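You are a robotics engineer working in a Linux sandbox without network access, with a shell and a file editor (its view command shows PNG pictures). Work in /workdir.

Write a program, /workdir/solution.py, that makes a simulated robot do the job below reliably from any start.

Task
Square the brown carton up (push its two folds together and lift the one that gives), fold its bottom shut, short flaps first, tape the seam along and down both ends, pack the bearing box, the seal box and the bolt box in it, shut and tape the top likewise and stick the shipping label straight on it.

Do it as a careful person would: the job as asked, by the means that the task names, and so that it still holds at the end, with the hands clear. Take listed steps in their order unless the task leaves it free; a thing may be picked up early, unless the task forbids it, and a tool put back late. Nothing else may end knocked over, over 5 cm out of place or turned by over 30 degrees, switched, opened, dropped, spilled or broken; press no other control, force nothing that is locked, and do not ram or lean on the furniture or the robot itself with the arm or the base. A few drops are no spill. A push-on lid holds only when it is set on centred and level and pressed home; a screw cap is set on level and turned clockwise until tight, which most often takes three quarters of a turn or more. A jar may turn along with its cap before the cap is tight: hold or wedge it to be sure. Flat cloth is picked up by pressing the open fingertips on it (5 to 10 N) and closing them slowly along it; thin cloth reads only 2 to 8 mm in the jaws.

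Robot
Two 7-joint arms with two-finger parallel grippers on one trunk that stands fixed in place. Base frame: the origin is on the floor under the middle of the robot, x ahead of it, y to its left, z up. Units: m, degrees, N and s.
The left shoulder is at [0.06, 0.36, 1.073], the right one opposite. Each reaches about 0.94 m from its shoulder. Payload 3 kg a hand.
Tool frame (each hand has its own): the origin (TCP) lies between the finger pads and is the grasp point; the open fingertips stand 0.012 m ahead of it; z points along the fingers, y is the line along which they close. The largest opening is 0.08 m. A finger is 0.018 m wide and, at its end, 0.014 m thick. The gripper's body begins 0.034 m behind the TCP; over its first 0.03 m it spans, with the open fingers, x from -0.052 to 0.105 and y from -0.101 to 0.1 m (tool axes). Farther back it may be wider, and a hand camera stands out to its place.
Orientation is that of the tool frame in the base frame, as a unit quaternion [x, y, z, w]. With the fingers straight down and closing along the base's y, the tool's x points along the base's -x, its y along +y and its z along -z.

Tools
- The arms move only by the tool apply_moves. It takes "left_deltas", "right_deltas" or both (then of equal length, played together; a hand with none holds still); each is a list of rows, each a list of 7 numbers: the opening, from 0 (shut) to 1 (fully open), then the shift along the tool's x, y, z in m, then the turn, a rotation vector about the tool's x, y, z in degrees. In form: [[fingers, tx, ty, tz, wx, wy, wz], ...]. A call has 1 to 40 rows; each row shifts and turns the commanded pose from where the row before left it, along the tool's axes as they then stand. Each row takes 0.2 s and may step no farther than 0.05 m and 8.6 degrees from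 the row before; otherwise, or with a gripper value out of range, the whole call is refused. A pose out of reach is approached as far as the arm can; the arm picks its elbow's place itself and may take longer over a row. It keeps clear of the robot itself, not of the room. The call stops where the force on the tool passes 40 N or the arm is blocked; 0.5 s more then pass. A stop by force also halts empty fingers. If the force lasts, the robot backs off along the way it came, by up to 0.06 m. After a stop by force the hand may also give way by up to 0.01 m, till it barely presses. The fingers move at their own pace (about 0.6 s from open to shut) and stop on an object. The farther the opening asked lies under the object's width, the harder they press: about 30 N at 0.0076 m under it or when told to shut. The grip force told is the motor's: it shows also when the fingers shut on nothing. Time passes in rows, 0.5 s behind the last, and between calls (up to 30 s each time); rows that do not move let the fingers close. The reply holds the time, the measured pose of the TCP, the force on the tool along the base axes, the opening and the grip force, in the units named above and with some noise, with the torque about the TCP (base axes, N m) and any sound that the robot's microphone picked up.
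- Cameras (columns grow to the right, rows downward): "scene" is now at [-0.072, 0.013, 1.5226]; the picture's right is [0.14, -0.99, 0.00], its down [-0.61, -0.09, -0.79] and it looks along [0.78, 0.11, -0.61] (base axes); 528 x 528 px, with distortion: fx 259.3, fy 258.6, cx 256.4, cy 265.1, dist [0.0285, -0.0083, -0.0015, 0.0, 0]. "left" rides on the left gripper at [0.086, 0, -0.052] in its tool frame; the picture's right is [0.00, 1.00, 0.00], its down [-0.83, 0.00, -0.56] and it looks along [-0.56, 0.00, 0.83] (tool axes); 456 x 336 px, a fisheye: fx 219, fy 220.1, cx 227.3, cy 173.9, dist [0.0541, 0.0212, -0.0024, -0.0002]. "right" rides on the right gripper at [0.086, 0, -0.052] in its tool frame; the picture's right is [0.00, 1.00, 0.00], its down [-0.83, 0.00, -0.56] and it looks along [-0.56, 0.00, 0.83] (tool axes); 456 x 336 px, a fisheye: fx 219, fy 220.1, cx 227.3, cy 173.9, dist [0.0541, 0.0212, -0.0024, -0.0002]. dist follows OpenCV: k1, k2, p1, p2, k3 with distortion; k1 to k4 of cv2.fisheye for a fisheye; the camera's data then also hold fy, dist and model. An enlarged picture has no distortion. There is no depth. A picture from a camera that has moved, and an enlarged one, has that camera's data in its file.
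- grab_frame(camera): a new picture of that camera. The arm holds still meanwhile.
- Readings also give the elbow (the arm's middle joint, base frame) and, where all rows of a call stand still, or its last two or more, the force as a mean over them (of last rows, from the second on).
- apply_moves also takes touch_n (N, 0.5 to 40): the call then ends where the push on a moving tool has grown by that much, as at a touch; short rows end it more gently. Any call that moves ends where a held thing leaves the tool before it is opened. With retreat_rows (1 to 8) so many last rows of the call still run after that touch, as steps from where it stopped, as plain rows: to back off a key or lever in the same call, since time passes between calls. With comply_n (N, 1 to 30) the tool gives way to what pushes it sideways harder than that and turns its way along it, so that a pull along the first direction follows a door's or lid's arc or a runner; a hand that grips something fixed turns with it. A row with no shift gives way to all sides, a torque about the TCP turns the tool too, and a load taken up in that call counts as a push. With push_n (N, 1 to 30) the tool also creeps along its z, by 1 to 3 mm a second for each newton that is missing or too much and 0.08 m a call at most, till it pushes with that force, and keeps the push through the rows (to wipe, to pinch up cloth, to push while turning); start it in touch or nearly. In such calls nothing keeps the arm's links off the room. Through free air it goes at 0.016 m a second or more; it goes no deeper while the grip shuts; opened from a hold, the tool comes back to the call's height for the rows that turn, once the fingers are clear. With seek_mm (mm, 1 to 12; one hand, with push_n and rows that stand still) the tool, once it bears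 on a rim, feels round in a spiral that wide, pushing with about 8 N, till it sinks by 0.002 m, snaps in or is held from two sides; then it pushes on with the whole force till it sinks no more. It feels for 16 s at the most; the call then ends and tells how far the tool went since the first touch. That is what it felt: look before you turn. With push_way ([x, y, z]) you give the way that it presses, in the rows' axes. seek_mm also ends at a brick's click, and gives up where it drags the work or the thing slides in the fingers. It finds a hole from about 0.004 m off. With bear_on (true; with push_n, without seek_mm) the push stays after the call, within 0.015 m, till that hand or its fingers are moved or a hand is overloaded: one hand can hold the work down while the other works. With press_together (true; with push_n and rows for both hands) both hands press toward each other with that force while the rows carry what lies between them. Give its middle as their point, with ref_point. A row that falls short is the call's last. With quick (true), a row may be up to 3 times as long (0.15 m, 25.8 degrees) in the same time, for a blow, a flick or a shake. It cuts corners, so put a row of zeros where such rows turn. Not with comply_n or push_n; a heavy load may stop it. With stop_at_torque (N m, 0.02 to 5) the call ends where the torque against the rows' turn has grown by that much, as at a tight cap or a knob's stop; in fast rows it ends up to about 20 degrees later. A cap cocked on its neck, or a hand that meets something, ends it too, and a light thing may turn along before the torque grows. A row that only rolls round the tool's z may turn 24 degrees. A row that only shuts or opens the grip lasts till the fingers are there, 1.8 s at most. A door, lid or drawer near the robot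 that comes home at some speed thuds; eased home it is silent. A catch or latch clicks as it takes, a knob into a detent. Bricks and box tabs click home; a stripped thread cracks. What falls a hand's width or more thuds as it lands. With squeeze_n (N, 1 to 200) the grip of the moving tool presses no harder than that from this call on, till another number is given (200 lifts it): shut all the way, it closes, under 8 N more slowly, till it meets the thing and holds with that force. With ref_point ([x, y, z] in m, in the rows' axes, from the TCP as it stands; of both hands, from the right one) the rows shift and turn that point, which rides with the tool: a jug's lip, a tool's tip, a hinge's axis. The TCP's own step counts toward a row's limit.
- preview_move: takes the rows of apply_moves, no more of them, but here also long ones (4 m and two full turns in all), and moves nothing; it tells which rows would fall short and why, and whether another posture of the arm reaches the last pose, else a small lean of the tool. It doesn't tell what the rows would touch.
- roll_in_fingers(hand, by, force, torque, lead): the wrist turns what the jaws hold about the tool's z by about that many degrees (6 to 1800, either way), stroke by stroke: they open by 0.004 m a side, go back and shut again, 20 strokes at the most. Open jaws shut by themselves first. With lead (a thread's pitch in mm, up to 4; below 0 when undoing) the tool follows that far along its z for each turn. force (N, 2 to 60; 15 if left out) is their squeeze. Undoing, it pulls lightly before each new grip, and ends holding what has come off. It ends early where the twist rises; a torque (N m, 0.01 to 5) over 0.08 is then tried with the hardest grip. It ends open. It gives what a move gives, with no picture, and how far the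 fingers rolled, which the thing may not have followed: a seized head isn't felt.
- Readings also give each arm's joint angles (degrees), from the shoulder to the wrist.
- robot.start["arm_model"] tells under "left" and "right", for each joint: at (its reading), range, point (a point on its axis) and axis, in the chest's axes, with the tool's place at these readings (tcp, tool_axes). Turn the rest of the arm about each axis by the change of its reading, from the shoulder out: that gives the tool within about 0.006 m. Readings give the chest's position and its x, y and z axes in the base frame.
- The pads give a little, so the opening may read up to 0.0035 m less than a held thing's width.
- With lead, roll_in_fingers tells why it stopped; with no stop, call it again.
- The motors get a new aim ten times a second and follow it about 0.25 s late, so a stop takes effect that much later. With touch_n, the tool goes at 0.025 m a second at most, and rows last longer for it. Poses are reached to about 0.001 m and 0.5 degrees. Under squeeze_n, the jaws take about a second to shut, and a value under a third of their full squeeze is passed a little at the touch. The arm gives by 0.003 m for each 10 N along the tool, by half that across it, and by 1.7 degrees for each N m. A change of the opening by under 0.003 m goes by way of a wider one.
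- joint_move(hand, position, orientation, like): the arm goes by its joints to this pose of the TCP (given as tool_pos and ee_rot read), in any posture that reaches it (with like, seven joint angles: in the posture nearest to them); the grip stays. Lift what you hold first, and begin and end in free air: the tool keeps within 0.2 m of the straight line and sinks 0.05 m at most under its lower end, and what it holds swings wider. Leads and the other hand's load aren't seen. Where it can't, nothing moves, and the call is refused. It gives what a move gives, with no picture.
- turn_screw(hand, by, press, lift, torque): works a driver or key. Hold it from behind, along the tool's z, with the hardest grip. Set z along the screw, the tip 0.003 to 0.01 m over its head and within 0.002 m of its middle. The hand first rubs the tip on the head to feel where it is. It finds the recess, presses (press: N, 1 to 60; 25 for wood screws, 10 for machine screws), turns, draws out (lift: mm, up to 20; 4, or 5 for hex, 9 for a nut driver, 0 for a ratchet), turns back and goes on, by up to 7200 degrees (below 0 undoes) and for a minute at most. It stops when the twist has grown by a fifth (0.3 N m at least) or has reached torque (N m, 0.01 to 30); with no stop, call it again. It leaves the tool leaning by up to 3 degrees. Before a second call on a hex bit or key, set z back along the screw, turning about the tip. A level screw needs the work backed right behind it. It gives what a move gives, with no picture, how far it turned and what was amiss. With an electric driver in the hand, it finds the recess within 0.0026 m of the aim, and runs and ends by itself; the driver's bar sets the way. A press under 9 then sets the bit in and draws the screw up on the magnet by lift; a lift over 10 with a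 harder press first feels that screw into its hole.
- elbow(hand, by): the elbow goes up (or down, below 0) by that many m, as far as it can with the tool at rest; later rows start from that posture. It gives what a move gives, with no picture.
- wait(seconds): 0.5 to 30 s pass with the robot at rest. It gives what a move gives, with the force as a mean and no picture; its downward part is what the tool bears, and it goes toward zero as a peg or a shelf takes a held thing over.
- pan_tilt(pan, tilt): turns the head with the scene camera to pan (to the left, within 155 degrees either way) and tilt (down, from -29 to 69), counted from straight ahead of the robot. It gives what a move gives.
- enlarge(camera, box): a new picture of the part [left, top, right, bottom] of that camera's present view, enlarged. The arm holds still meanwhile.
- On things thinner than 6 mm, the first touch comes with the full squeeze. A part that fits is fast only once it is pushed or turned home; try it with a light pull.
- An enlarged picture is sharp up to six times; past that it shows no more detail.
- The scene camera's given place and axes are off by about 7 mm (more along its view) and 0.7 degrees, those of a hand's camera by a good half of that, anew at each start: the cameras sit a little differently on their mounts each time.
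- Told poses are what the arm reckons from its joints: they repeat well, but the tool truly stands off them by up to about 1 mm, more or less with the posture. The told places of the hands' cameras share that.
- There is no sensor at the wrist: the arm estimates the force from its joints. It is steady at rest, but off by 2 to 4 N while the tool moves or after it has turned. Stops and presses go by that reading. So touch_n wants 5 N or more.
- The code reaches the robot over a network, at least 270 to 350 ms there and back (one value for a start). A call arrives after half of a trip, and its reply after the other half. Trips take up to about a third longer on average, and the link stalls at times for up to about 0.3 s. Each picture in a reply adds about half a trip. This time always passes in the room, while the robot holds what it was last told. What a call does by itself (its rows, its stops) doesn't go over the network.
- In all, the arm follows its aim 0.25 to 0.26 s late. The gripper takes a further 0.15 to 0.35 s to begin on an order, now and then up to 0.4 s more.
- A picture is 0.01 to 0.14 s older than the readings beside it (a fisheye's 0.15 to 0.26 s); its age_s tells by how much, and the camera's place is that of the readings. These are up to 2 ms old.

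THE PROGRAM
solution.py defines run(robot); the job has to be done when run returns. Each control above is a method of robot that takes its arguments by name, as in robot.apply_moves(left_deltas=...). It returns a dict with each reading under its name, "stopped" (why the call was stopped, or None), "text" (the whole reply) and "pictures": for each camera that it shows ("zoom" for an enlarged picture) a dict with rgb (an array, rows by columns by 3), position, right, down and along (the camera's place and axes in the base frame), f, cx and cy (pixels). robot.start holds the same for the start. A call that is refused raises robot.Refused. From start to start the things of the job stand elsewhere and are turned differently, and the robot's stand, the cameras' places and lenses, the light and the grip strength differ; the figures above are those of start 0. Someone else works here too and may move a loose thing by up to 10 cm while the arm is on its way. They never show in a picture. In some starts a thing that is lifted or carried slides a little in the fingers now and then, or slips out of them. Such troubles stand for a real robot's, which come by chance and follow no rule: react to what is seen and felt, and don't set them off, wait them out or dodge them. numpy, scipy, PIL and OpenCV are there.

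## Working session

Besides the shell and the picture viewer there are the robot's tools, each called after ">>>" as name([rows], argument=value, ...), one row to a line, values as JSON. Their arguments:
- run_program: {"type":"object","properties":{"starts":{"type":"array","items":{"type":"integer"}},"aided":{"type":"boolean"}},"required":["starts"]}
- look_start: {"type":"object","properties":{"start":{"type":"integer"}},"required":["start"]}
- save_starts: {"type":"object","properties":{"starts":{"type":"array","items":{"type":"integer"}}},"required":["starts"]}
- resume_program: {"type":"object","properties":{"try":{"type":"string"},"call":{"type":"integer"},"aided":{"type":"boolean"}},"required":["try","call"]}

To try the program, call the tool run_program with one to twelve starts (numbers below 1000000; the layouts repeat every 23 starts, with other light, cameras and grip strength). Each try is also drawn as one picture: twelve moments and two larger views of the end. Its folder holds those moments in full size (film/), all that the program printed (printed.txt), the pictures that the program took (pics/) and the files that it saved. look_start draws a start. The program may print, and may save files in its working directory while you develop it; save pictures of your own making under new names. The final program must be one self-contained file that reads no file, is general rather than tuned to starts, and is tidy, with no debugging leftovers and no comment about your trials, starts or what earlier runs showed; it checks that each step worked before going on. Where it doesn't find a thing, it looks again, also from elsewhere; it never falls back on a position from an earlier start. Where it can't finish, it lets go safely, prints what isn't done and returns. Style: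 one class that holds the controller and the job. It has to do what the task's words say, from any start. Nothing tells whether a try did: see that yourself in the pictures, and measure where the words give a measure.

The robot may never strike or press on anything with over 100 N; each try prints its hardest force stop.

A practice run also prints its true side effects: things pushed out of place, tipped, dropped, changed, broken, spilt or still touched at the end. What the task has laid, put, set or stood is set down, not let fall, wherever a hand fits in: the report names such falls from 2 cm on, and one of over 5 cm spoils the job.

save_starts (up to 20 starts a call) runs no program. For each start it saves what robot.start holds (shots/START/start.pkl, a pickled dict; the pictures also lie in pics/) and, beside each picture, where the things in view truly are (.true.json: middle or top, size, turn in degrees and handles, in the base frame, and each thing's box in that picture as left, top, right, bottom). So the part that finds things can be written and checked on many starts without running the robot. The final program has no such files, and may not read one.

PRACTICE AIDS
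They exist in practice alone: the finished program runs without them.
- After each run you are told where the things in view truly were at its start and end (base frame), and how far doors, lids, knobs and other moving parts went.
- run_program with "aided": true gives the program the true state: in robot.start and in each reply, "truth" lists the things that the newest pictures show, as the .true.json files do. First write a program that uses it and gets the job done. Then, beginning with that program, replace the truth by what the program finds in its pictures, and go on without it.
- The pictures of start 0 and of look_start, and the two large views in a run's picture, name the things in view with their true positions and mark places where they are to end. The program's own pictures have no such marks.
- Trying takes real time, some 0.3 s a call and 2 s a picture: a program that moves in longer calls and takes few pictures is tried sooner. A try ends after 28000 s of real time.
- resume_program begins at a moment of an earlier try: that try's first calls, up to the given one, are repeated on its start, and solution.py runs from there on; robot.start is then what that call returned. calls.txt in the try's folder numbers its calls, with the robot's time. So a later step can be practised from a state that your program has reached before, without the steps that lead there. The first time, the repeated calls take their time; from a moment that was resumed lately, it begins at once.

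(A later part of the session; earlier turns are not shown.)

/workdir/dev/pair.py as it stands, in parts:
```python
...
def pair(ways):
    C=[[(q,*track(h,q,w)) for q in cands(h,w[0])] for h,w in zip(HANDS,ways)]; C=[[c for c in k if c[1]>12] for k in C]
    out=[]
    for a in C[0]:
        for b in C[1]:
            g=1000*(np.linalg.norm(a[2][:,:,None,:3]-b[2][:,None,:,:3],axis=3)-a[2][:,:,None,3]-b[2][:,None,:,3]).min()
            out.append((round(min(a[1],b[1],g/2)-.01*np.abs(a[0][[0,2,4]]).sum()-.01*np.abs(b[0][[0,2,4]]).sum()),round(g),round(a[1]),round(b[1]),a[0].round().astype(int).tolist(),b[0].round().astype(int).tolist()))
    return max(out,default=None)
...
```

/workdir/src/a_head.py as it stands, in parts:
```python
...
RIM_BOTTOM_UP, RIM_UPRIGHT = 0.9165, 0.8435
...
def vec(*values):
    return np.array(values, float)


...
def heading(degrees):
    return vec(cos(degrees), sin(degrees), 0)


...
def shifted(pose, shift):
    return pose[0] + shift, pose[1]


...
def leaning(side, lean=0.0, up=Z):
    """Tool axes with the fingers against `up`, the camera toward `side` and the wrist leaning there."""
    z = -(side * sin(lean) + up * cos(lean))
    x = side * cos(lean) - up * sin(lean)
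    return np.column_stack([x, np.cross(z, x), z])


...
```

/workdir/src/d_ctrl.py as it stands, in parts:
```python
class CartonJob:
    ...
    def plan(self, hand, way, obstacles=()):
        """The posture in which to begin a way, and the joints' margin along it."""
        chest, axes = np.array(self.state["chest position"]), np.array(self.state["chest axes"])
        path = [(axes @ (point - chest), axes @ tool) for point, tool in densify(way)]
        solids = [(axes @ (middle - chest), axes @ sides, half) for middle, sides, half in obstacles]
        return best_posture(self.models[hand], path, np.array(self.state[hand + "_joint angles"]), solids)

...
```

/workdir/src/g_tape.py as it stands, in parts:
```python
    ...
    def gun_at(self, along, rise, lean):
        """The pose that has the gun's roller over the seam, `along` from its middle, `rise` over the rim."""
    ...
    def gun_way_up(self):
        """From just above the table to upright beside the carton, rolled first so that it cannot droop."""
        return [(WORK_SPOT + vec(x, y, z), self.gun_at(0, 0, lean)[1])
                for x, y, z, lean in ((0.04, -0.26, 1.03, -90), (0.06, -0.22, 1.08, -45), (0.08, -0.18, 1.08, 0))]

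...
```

View /tmp/m.png

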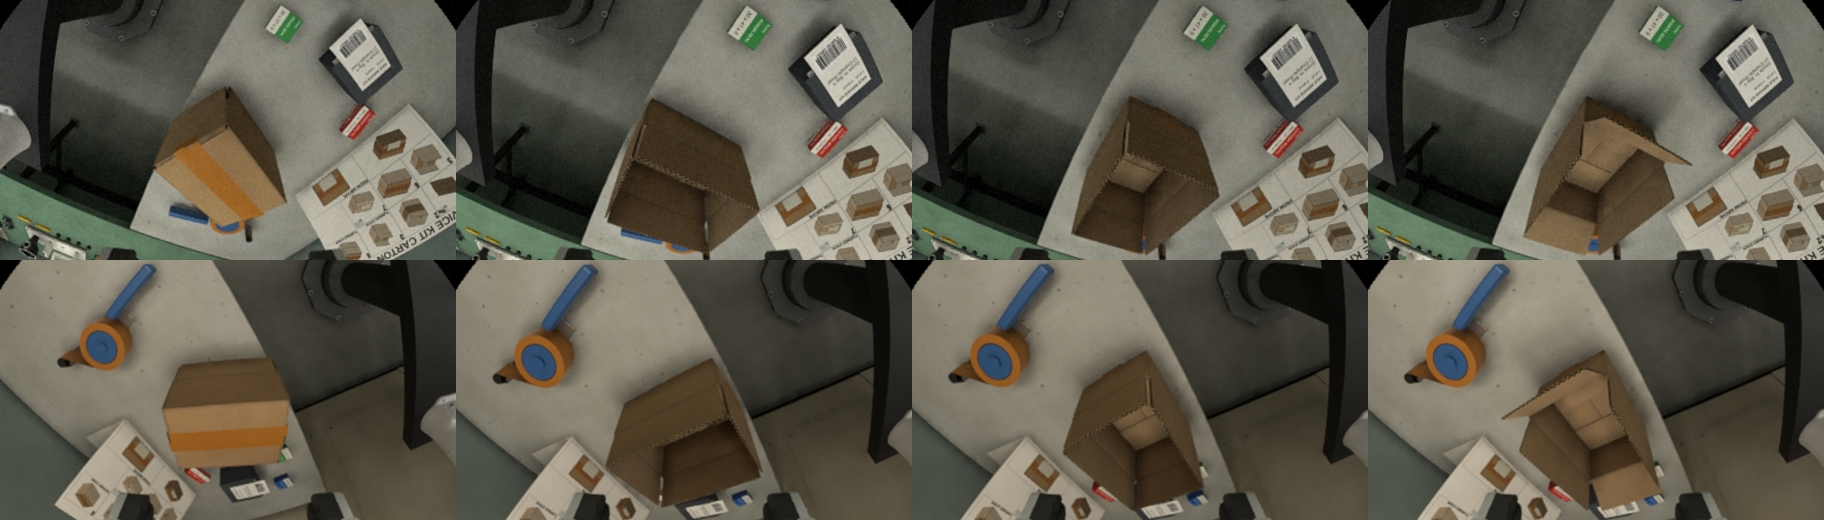

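```bash
cd /workdir; cat > /tmp/t.py <<'E'
exec(open('/workdir/dev/pair.py').read())
s.state['right_joint angles']=[5,26,-6,86,3,81,-2]
wall=.1206
for b in (50,65,80):
  for l0,l1,pitch in ((40,-60,0),(57,-60,0),(40,-80,0),(57,-80,0),(57,-80,12),(57,-80,-12)):
    out=[]
    for rim in (RIM_BOTTOM_UP,RIM_UPRIGHT):
      for gx,gy,yaw in ((.724,-.379,10),(.825,-.389,1),(.79,-.36,36),(.72,-.35,-20)):
        s.bearing,s.rim=b,rim; s.gun_hold=(np.zeros(3),leaning(-X,pitch).T); g=(vec(gx,gy,.769),leaning(heading(yaw+180),pitch))
        way=[shifted(g,Z*.22),g,shifted(g,Z*.1),*s.gun_way_up(),s.gun_at(-wall-.025,.03,25),s.gun_at(-wall-.015,-.04,l0),s.gun_at(-wall,0,l0),s.gun_at(-.098,.012,-10),s.gun_at(0,.012,0),s.gun_at(.1,.012,-30),s.gun_at(wall,-.003,l1),s.gun_at(wall,-.04,l1),s.gun_at(wall,-.04,-40),s.gun_at(.08,.1,-40)]
        out.append(round(float(s.plan('right',way)[1])))
    print(b,l0,l1,pitch,out)
E
time python3 /tmp/t.py
```

```text
50 40 -60 0 [-983, -986, -983, -987, -344, -336, -347, -340]
50 57 -60 0 [-983, -982, -985, -982, -347, -344, -353, -344]
50 40 -80 0 [-1007, -1011, -1006, -1011, -352, -367, -354, -362]
50 57 -80 0 [-1007, -1005, -1009, -1005, -359, -363, -351, -362]
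50 57 -80 12 [-2029, -2080, -2907, -1763, -2633, -2657, -2610, -2647]Traceback (most recent call last):
  File "/tmp/t.py", line 11, in <module>
    out.append(round(float(s.plan('right',way)[1])))
               ~~~~~^^^^^^^^^^^^^^^^^^^^^^^^^^^^^^^
OverflowError: cannot convert float infinity to integer

real	0m14.283s
user	0m14.286s
sys	0m0.088s
```

```bash
cd /workdir; sed -i 's/for b in (50,65,80)/for b in (65,72,80,88)/; s/round(float(s.plan(.right.,way)\[1\]))/round(max(-99,float(s.plan("right",way)[1])))/' /tmp/t.py; time python3 /tmp/t.py
```

```text
65 40 -60 0 [15, 15, 15, 15, 19, 19, 19, 19]
65 57 -60 0 [-99, -99, -99, -99, -99, -99, -99, -99]
65 40 -80 0 [11, 12, 11, 11, 18, 19, 19, 19]
65 57 -80 0 [-99, -99, -99, -99, -99, -99, -99, -99]
65 57 -80 12 [-99, -99, -99, -99, -99, -99, -99, -99]
65 57 -80 -12 [14, -99, 14, 14, 10, -99, 10, 10]
72 40 -60 0 [-4, -4, -5, -4, -99, -99, -99, -99]
72 57 -60 0 [-99, -99, -99, -99, -99, -99, -99, -99]
72 40 -80 0 [-4, -4, -5, -4, -99, -99, -99, -99]
72 57 -80 0 [-99, -99, -99, -99, -99, -99, -99, -99]
72 57 -80 12 [-99, -99, -99, -99, -99, -99, -99, -99]
72 57 -80 -12 [-99, -99, -99, -99, -99, -99, -99, -99]
80 40 -60 0 [-99, -99, -99, -99, -99, -99, -99, -99]
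80 57 -60 0 [-99, -99, -99, -99, -99, -99, -99, -99]
80 40 -80 0 [-99, -99, -99, -99, -99, -99, -99, -99]
80 57 -80 0 [-99, -99, -99, -99, -99, -99, -99, -99]
80 57 -80 12 [-99, -99, -99, -99, -99, -99, -99, -99]
80 57 -80 -12 [-99, -99, -99, -99, -99, -99, -99, -99]
88 40 -60 0 [-99, -99, -99, -99, -99, -99, -99, -99]
88 57 -60 0 [-99, -99, -99, -99, -99, -99, -99, -99]
88 40 -80 0 [-99, -99, -99, -99, -99, -99, -99, -99]
88 57 -80 0 [-99, -99, -99, -99, -99, -99, -99, -99]
88 57 -80 12 [-99, -99, -99, -99, -99, -99, -99, -99]
88 57 -80 -12 [-99, -99, -99, -99, -99, -99, -99, -99]
real	1m7.295s
user	1m7.296s
sys	0m0.079s
```

```bash
cd /workdir; sed -i 's/for b in (65,72,80,88)/for b in (54,57,60,62)/; s/((40,-60,0),(57,-60,0),(40,-80,0),(57,-80,0),(57,-80,12),(57,-80,-12))/((52,-80,0),(57,-80,0),(57,-80,-7),(60,-82,-7))/' /tmp/t.py; time python3 /tmp/t.py
```

```text
54 52 -80 0 [-99, -99, -99, -99, 1, 1, 1, 1]
54 57 -80 0 [-99, -99, -99, -99, 1, 1, 1, 1]
54 57 -80 -7 [5, 5, 5, 5, 13, 10, 13, 12]
54 60 -82 -7 [4, 5, 5, 5, 13, 10, 13, 12]
57 52 -80 0 [-99, -99, -99, -99, 5, 5, 5, 5]
57 57 -80 0 [-99, -99, -99, -99, 5, 5, 5, 5]
57 57 -80 -7 [9, 9, 10, 10, 15, 11, 15, 16]
57 60 -82 -7 [9, 9, 9, 10, 15, 11, 15, 16]
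60 52 -80 0 [2, 2, 2, 2, 11, 11, 10, 10]
60 57 -80 0 [2, 2, 2, 2, 8, 8, 8, 7]
60 57 -80 -7 [15, 11, 14, 14, 18, 11, 18, 17]
60 60 -82 -7 [13, 11, 13, 13, 14, 11, 14, 14]
62 52 -80 0 [6, 6, 5, 6, 11, 11, 11, 11]
62 57 -80 0 [3, 4, 3, 3, 1, 1, 1, 1]
62 57 -80 -7 [13, 11, 13, 13, 14, 11, 14, 14]
62 60 -82 -7 [10, 10, 10, 10, 9, 9, 9, 9]
real	0m49.994s
user	0m49.961s
sys	0m0.125s
```

```bash
cd /workdir && ls && wc -l src/*.py
```

```text
__pycache__
build.py
dev
dry.sh
dryrun.sh
exp
last.sh
lg.sh
mk.sh
mont.py
pics
res.sh
runs
shots
solution.py
src
start0
sub.py
summ.py
  210 src/a_head.py
   64 src/b_arm.py
  136 src/d_ctrl.py
    0 src/e_see.py
  215 src/f_carton.py
   93 src/g_tape.py
  122 src/h_pack.py
   69 src/i_label.py
   21 src/j_job.py
  136 src/z_dev.py
 1066 total
```

```bash
cd /workdir && cat src/a_head.py src/b_arm.py
```

```text
"""Set up, tape, pack, shut and label a carton with a two-armed robot.

Lengths are in metres and angles in degrees, in the robot's base frame.  A pose is a pair of
a position and a matrix whose columns are the tool's axes.  The carton's `bearing` is the
direction across its seam: 0 when the seam runs from left to right, 90 when it runs ahead.
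"""
import itertools
import math

import cv2
import numpy as np
from scipy.optimize import least_squares
from scipy.spatial.transform import Rotation

X, Y, Z = np.eye(3)
HANDS = ("left", "right")

# The bench: its height, how far left the arms may go, and where the carton is worked on.
TABLE = 0.74
LEFT_LIMIT = 0.50
FULL_STRETCH = 0.712
WORK_SPOT = np.array([0.66, -0.06, 0.0])
PACKING_SPOT = np.array([0.648, -0.052, 0.0])
TAPING_BEARING = 65.0

# The carton, measured between its folds, and the height of its upper long flaps' hinges.
LENGTH, WIDTH, HEIGHT, FLAP, BOARD = 0.21, 0.15, 0.101, 0.075, 0.0036
SHORT_FLAP_DROP = 0.004
RIM_BOTTOM_UP, RIM_UPRIGHT = 0.9165, 0.8435
CREASE_TIME = 12.0

# What is packed, from the bottom of the pile up: length, width and height.
BOXES = {"bearing box": (0.056, 0.056, 0.024), "seal box": (0.052, 0.052, 0.020), "bolt box": (0.085, 0.045, 0.034)}
PICKING_SPOT = np.array([0.73, 0.20, 0.0])
PILE_OFFSET = 0.008

# The label and its feeder, in axes at the label's middle: x from its free end to the feeder's back.
LABEL_LENGTH, LABEL_WIDTH, LABEL_HEIGHT = 0.114, 0.076, 0.815
STRIP, PINCH_DEPTH, LABEL_OFFSET = LABEL_LENGTH / 3, 0.015, 0.035
FEEDER_OFFSET, FEEDER_SIZE = 0.026, (0.118, 0.120, 0.075)

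# The hand: fingertip ahead of the tool point, half a finger's width, a pad's thickness.
TIP, HALF_FINGER, PAD, SPAN = 0.012, 0.009, 0.014, 0.08

# The forearm as balls: how far each lies back from the wrist's joint, and aside along that joint's axis.
FOREARM_BALLS, FOREARM_RADIUS = ((0, 0), (0, 0.045), (0, 0.09), (0.07, 0.07), (0.14, 0.05), (0.2, 0)), 0.056

# The tape gun, in axes at its grasp point: x to its nose, z up as it lies on the table.
ROLLER, ROLLER_RADIUS = np.array([0.175, -0.033, 0.0]), 0.012

# Arm postures that keep the joints off their stops and the arms apart through each step.
POSTURES = {
    "park": ((10, 0, 10, 115, 0, 65, -45), (5, 0, 10, 115, 0, 65, -45)),
    "flat": ((8, 16, 13, 93, -4, 72, -67), (-5, 10, 15, 101, -3, 70, -78)),
    "tip": ((60, 7, -40, 118, 80, 35, -143), (91, 26, -93, 122, 91, 65, -151)),
    "short": ((13, 13, 3, 103, 45, 61, -6), (10, 10, -8, 105, 40, 68, -12)),
    "slide": (None, (10, 10, 15, 102, 0, 70, -100)),
    "long": ((-7, 28, 40, 81, -18, 77, -81), (81, 26, -87, 112, 60, 68, -94)),
    "turn": ((48, 39, -46, 84, 78, 82, -137), (85, 16, -72, 134, 95, 36, -133)),
    "spread": ((21, 26, 7, 97, 13, 51, -71), (10, 22, 10, 105, 4, 49, -70)),
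}


# ---------------------------------------------------------------------------- geometry

def vec(*values):
    return np.array(values, float)


def unit(vector):
    return vector / np.linalg.norm(vector)


def sin(degrees):
    return math.sin(math.radians(degrees))


def cos(degrees):
    return math.cos(math.radians(degrees))


def heading(degrees):
    return vec(cos(degrees), sin(degrees), 0)


def rotation(axis, degrees):
    return Rotation.from_rotvec(unit(axis) * math.radians(degrees)).as_matrix()


def wrap(degrees, period=360.0):
    return (degrees + period / 2) % period - period / 2


def at_height(point, height):
    return vec(point[0], point[1], height)


def shifted(pose, shift):
    return pose[0] + shift, pose[1]


def lifted(pose, height):
    return at_height(pose[0], height), pose[1]


def leaning(side, lean=0.0, up=Z):
    """Tool axes with the fingers against `up`, the camera toward `side` and the wrist leaning there."""
    z = -(side * sin(lean) + up * cos(lean))
    x = side * cos(lean) - up * sin(lean)
    return np.column_stack([x, np.cross(z, x), z])


def fingertips(point, axes, offset=0.0):
    """The pose that has the fingers' end faces on `point`, `offset` along tool x from their middle."""
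    return point - axes @ vec(offset, 0, TIP), axes


def steps_between(start, goal, step, turn):
    angle = math.degrees(Rotation.from_matrix(start[1].T @ goal[1]).magnitude())
    return max(1, math.ceil(max(np.linalg.norm(goal[0] - start[0]) / step, angle / turn) - 1e-6))


def interpolate(start, goal, count):
    twist = Rotation.from_matrix(start[1].T @ goal[1]).as_rotvec()
    return [(start[0] + (goal[0] - start[0]) * k, start[1] @ Rotation.from_rotvec(twist * k).as_matrix())
            for k in np.arange(1, count + 1) / count]


def densify(way, step=0.03, turn=8.0):
    path = way[:1]
    for start, goal in zip(way, way[1:]):
        path += interpolate(start, goal, steps_between(start, goal, step, turn))
    return path


def flap_axes(outward, fold):
    """The direction from a flap's hinge to its edge, and its outer normal; it stands at fold 0."""
    return Z * cos(fold) - outward * sin(fold), outward * cos(fold) + Z * sin(fold)


def on_flap_edge(hinge, outward, fold, lean, press):
    """The fingers' end faces bearing down on a flap's edge, which pins the carton to the table."""
    along, normal = flap_axes(outward, fold)
    return fingertips(hinge + along * (FLAP - press) + normal * BOARD, leaning(outward, lean))


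def on_flap_face(hinge, outward, fold, radius, axes, gap=0.0):
    """The shut fingertips against a flap's outer face, `radius` from its hinge."""
    along, normal = flap_axes(outward, fold)
    reach = HALF_FINGER * abs(axes[:, 0] @ normal) + PAD * abs(axes[:, 1] @ normal)
    return fingertips(hinge + along * radius + normal * (BOARD + gap + reach), axes)


def clamp(centre, across, half, pitch):
    """Both hands on opposite walls, `half` from the centre, the wrists pitched toward the robot."""
    up = Z * cos(pitch) + np.cross(Z, across) * sin(pitch)
    return [fingertips(centre + side * half, leaning(side, 45, up), -HALF_FINGER) for side in (across, -across)]


def fold_pinch(middle, bearing, angle, press=None):
    """Both hands on the two outer folds of the carton while it is opened to `angle`.

    It rests on its lowest fold.  At first only the left fold is lifted, then the hands level out.
    """
    level = math.degrees(math.atan2(LENGTH * sin(angle), WIDTH + LENGTH * cos(angle)))
    roll = level * np.interp(angle, [12, 45], [0, 1])
    if press is None:
        press = np.interp(angle, [9, 25, 45], [0.012, 0.007, 0.003])
    side = heading(bearing + 90)
    left = (side * cos(angle - roll) + Z * sin(angle - roll)) * LENGTH
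    right = (Z * sin(roll) - side * cos(roll)) * WIDTH
    lowest = at_height(middle - (left + right) / 2, TABLE + BOARD + np.interp(angle, [12, 45], [0, 0.004]))
    outside = unit(left - right) * (BOARD * sin(angle / 2) - 0.0005 - press)
    contact = vec(-HALF_FINGER, 0, np.interp(angle, [5, 30], [0.0045, 0]))
    poses = []
    for fold, axes in ((left + outside, leaning(side, np.interp(angle, [40, 110], [0, 25]))),
                       (right - outside, leaning(-side, np.interp(angle, [60, 110], [0, 10])))):
        point = lowest + fold - axes @ contact
        poses.append((at_height(point, max(point[2], TABLE + TIP + 0.001)), axes))
    return poses


def block(centre, bearing, size):
    """An upright solid standing on the table: its middle, its axes and its half sizes."""
    return at_height(centre, TABLE + size[2] / 2), rotation(Z, bearing), np.array(size) / 2


def hand_blocks(pose, opening):
    """The solids of a hand: body, rear boss, camera, its bracket, the wrist and the fingers."""
    parts = [((0, 0, -0.067), (0.019, 0.1, 0.033)), ((-0.04, 0, -0.064), (0.012, 0.017, 0.018)),
             ((0.091, 0, -0.0675), (0.017, 0.012, 0.0165)), ((0.05, 0, -0.085), (0.03, 0.012, 0.012)),
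             ((0, 0, -0.135), (0.044, 0.044, 0.03))]
    for side in (1, -1):
        parts += [((0, side * (opening + PAD) / 2, -0.004), (HALF_FINGER, PAD / 2, 0.016)),
                  ((0, side * (opening / 2 + 0.011), -0.027), (HALF_FINGER, 0.011, 0.007))]
    return [(pose[0] + pose[1] @ middle, pose[1], np.array(half)) for middle, half in parts]


def clearance(solids, obstacles):
    """The least gap between two sets of solids, by separating axes; below zero where they overlap."""
    least = math.inf
    for (middle, axes, half), (other, other_axes, other_half) in itertools.product(solids, obstacles):
        if np.linalg.norm(other - middle) - np.linalg.norm(half) - np.linalg.norm(other_half) > min(least, 0.03):
            continue
        ways = np.vstack([axes.T, other_axes.T, np.cross(axes.T[:, None], other_axes.T).reshape(9, 3)])
        lengths = np.linalg.norm(ways, axis=1)
        ways = ways[lengths > 0.01] / lengths[lengths > 0.01, None]
        least = min(least, np.max(np.abs(ways @ (other - middle)) - np.abs(ways @ axes) @ half
                                  - np.abs(ways @ other_axes) @ other_half))
    return least


# ---------------------------------------------------------------------------- arm kinematics

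def arm_places(model, joints):
    """Tool position, tool axes, joint points and joint axes (chest frame) for many postures."""
    count = len(joints)
    turn, shift = np.tile(np.eye(3), (count, 1, 1)), np.zeros((count, 3))
    points, axes = np.empty((count, 7, 3)), np.empty((count, 7, 3))
    for i, (point, axis) in enumerate(zip(np.array(model["point"]), np.array(model["axis"]))):
        points[:, i], axes[:, i] = turn @ point + shift, turn @ axis
        step = Rotation.from_rotvec(np.outer(np.radians(joints[:, i] - model["at"][i]), unit(axis))).as_matrix()
        shift = shift + np.einsum("nij,nj->ni", turn, point - step @ point)
        turn = turn @ step
    return turn @ np.array(model["tcp"]) + shift, turn @ np.array(model["tool_axes"]).T, points, axes


def follow(model, joints, pose, rounds):
    """Take many postures to a pose by least joint motion, as the robot does with its rows."""
    low, high = np.array(model["range"]).T
    for remaining in range(rounds, -1, -1):
        tool, tool_axes, points, axes = arm_places(model, joints)
        twist = Rotation.from_matrix(pose[1] @ tool_axes.transpose(0, 2, 1)).as_rotvec()
        error = np.hstack([pose[0] - tool, 0.3 * twist])
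        miss = np.linalg.norm(error, axis=1)
        if not remaining:
            return joints, miss
        error *= np.minimum(1, 0.15 / np.maximum(miss, 1e-9))[:, None]
        jacobian = np.concatenate([np.cross(axes, tool[:, None] - points), 0.3 * axes], axis=2)
        pull = np.linalg.solve(jacobian.transpose(0, 2, 1) @ jacobian + 2e-4 * np.eye(6), error[..., None])
        joints = np.clip(joints + np.degrees((jacobian @ pull)[..., 0]), low, high)


def best_posture(model, path, present, solids):
    """The posture from which an arm best follows a path (chest frame), and its margin in degrees."""
    low, high = np.array(model["range"]).T
    seeds = np.random.default_rng(0).uniform(np.maximum(low, [-100, -40, -120, 60, -150, -20, -200]),
                                             np.minimum(high, [100, 90, 120, 150, 150, 140, 110]), (200, 7))
    joints, miss = follow(model, seeds, path[0], 30)
    joints = joints[miss < 0.0005]
    if not len(joints):
        return None, -math.inf
    first = joints = joints[np.unique(np.round(joints / 12), axis=0, return_index=True)[1]]
    outward = np.sign(model["point"][0][1])

    def room(postures):
        _, _, points, axes = arm_places(model, postures)
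        elbow = points[:, 3]
        forearm = [points[:, 5] + axes[:, 4] * back - axes[:, 5] * aside * outward for back, aside in FOREARM_BALLS]
        gaps = [np.linalg.norm(np.maximum(np.abs((ball - middle) @ sides) - half, 0), axis=1) - FOREARM_RADIUS
                for ball in forearm for middle, sides, half in solids]
        return np.minimum.reduce([np.minimum(postures - low, high - postures).min(axis=1), 2 * (postures[:, 3] - 33),
                                  700 * (LEFT_LIMIT - points[:, 3:, 1].max(axis=1)), *[1000 * gap for gap in gaps],
                                  400 * (outward * elbow[:, 1] - 0.08), 400 * (elbow[:, 2] + 0.08)])

    margin = np.full(len(first), 25.0)
    for share in np.linspace(0.2, 0.8, 4):
        margin = np.minimum(margin, room(present + (first - present) * share) + 10)
    for pose in path:
        before = joints
        joints, miss = follow(model, joints, pose, 3)
        margin = np.minimum.reduce([margin, room(joints), 30 - 15000 * miss, 55 - np.abs(joints - before).max(axis=1)])
    best = np.argmax(margin - 0.01 * np.linalg.norm(first - present, axis=1))
    return first[best], margin[best]
```

```bash
cd /workdir && cat src/d_ctrl.py
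```

```text
class CartonJob:
    """The controller of the two arms and their cameras, and the job that is done with them."""

    def __init__(self, robot):
        self.robot = robot
        self.state = robot.start
        self.models = robot.start["arm_model"]
        self.aim = {hand: self.measured(hand) for hand in HANDS}
        self.jaws = {hand: 1.0 for hand in HANDS}
        self.parked = set()
        self.heard = []
        self.centre, self.bearing, self.rim = WORK_SPOT.copy(), 0.0, RIM_BOTTOM_UP
        self.shear = 90.0
        self.folds = np.zeros(4)
        self.gun_rest = None
        self.gun_hold = None
        self.boxes = {}
        self.packed = []
        self.label = None
        self.label_hold = None

    # ------------------------------------------------------------------------ motion

    def call(self, control, **arguments):
        """Use one of the robot's controls and keep its readings and the sounds that it heard."""
        try:
            reply = getattr(self.robot, control)(**arguments)
        except self.robot.Refused as refusal:
            raise RuntimeError(f"{control} was refused: {refusal}") from refusal
        if "left_tool_pos" in reply:
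            self.state = reply
        for line in reply["text"].splitlines():
            if line.startswith("heard:"):
                self.heard += [sound.strip() for sound in line[len("heard:"):].split(",")]
        return reply

    def measured(self, hand):
        return np.array(self.state[hand + "_tool_pos"]), Rotation.from_quat(self.state[hand + "_ee_rot"]).as_matrix()

    def opening(self, hand):
        return self.state[hand + "_opening"]

    def give(self, hand):
        """How far a hand is held off its aim by what it touches."""
        return self.measured(hand)[0] - self.aim[hand][0]

    def row_to(self, hand, pose):
        """The row that takes a hand's aim to a pose, rounded as the robot rounds it so that no error adds up."""
        point, axes = self.aim[hand]
        shift = np.round(axes.T @ (pose[0] - point), 4)
        turn = np.round(Rotation.from_matrix(axes.T @ pose[1]).as_rotvec(degrees=True), 1)
        self.aim[hand] = point + axes @ shift, axes @ Rotation.from_rotvec(turn, degrees=True).as_matrix()
        return [self.jaws[hand], *shift.tolist(), *turn.tolist()]

    def move(self, left=None, right=None, step=0.04, turn=8.0, jaws=None, **options):
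        """Lead one hand or both, in step with each other, through a pose or a list of poses."""
        ways = {hand: way if isinstance(way, list) else [way] for hand, way in zip(HANDS, (left, right)) if way}
        paths = {hand: [self.aim[hand]] for hand in ways}
        for goals in zip(*ways.values()):
            count = max(steps_between(paths[hand][-1], goal, step, turn) for hand, goal in zip(ways, goals))
            for hand, goal in zip(ways, goals):
                paths[hand] += interpolate(paths[hand][-1], goal, count)
        self.parked -= set(ways)
        if jaws is not None:
            self.jaws.update(dict.fromkeys(ways, jaws))
        for first in range(0, len(paths[next(iter(ways))]) - 1, 40):
            rows = {hand + "_deltas": [self.row_to(hand, pose) for pose in path[first + 1:first + 41]]
                    for hand, path in paths.items()}
            reply = self.call("apply_moves", **rows, **options)
            if reply["stopped"] or "out of reach" in reply["text"]:
                self.aim.update({hand: self.measured(hand) for hand in ways})
                raise RuntimeError(reply["stopped"] or "a pose was out of reach")

    def move_both(self, *pairs, **options):
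        self.move([pair[0] for pair in pairs], [pair[1] for pair in pairs], **options)

    def grip(self, hand, jaws):
        self.jaws[hand] = jaws
        self.call("apply_moves", **{hand + "_deltas": [[jaws, 0, 0, 0, 0, 0, 0]]})
        return self.opening(hand)

    def swing_to(self, hand, pose, posture):
        """Take a hand through free air to a pose, by its joints and into a posture near the given one."""
        self.parked.discard(hand)
        reply = self.call("joint_move", hand=hand, position=pose[0].tolist(),
                          orientation=Rotation.from_matrix(pose[1]).as_quat().tolist(),
                          like=[float(angle) for angle in posture])
        if reply["stopped"]:
            self.aim[hand] = self.measured(hand)
            raise RuntimeError(reply["stopped"])
        self.aim[hand] = pose

    def begin(self, step, left=None, right=None):
        """Bring the hands high above the first poses of a step, in the postures that suit it."""
        hovers = {hand: lifted(pose, self.rim + 0.19) for hand, pose in zip(HANDS, (left, right)) if pose}
        for hand, hover in hovers.items():
            aside = Y * (0.1 if hand == "left" else -0.1) * (len(hovers) - 1)
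            self.swing_to(hand, shifted(hover, aside), POSTURES[step][HANDS.index(hand)])
        if len(hovers) == 2:
            self.move(**hovers)

    def plan(self, hand, way, obstacles=()):
        """The posture in which to begin a way, and the joints' margin along it."""
        chest, axes = np.array(self.state["chest position"]), np.array(self.state["chest axes"])
        path = [(axes @ (point - chest), axes @ tool) for point, tool in densify(way)]
        solids = [(axes @ (middle - chest), axes @ sides, half) for middle, sides, half in obstacles]
        return best_posture(self.models[hand], path, np.array(self.state[hand + "_joint angles"]), solids)

    def stretch(self, hand, pose):
        """How far from its shoulder the wrist of an arm would be at a pose."""
        shoulder = np.array(self.state["chest position"]) + self.models[hand]["point"][0]
        to_shoulder = shoulder - (pose[0] - pose[1][:, 2] * 0.207)
        along = to_shoulder @ pose[1][:, 2]
        return math.hypot(along, math.sqrt(to_shoulder @ to_shoulder - along ** 2) - 0.088)

    def park(self, *hands):
        """Raise the hands clear of the carton and take them to where their cameras overlook it."""
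        hands = [hand for hand in hands or HANDS if hand not in self.parked]
        low = {hand: lifted(self.aim[hand], self.rim + 0.17) for hand in hands
               if self.aim[hand][0][2] < self.rim + 0.16}
        if low:
            self.move(**low)
        for hand in hands:
            side = heading(120 if hand == "left" else -120)
            self.swing_to(hand, (at_height(WORK_SPOT + side * 0.19, self.rim + 0.25), leaning(side, 8)),
                          POSTURES["park"][HANDS.index(hand)])
        wide = {hand: self.aim[hand] for hand in hands if self.jaws[hand] < 1}
        if wide:
            self.move(**wide, jaws=1.0)
        self.parked.update(hands)

    def stand_aside(self, hand):
        """Take a parked hand out of the other arm's way."""
        self.move(**{hand: shifted(self.aim[hand], vec(-0.03, 0.15 if hand == "left" else -0.15, 0))})
```

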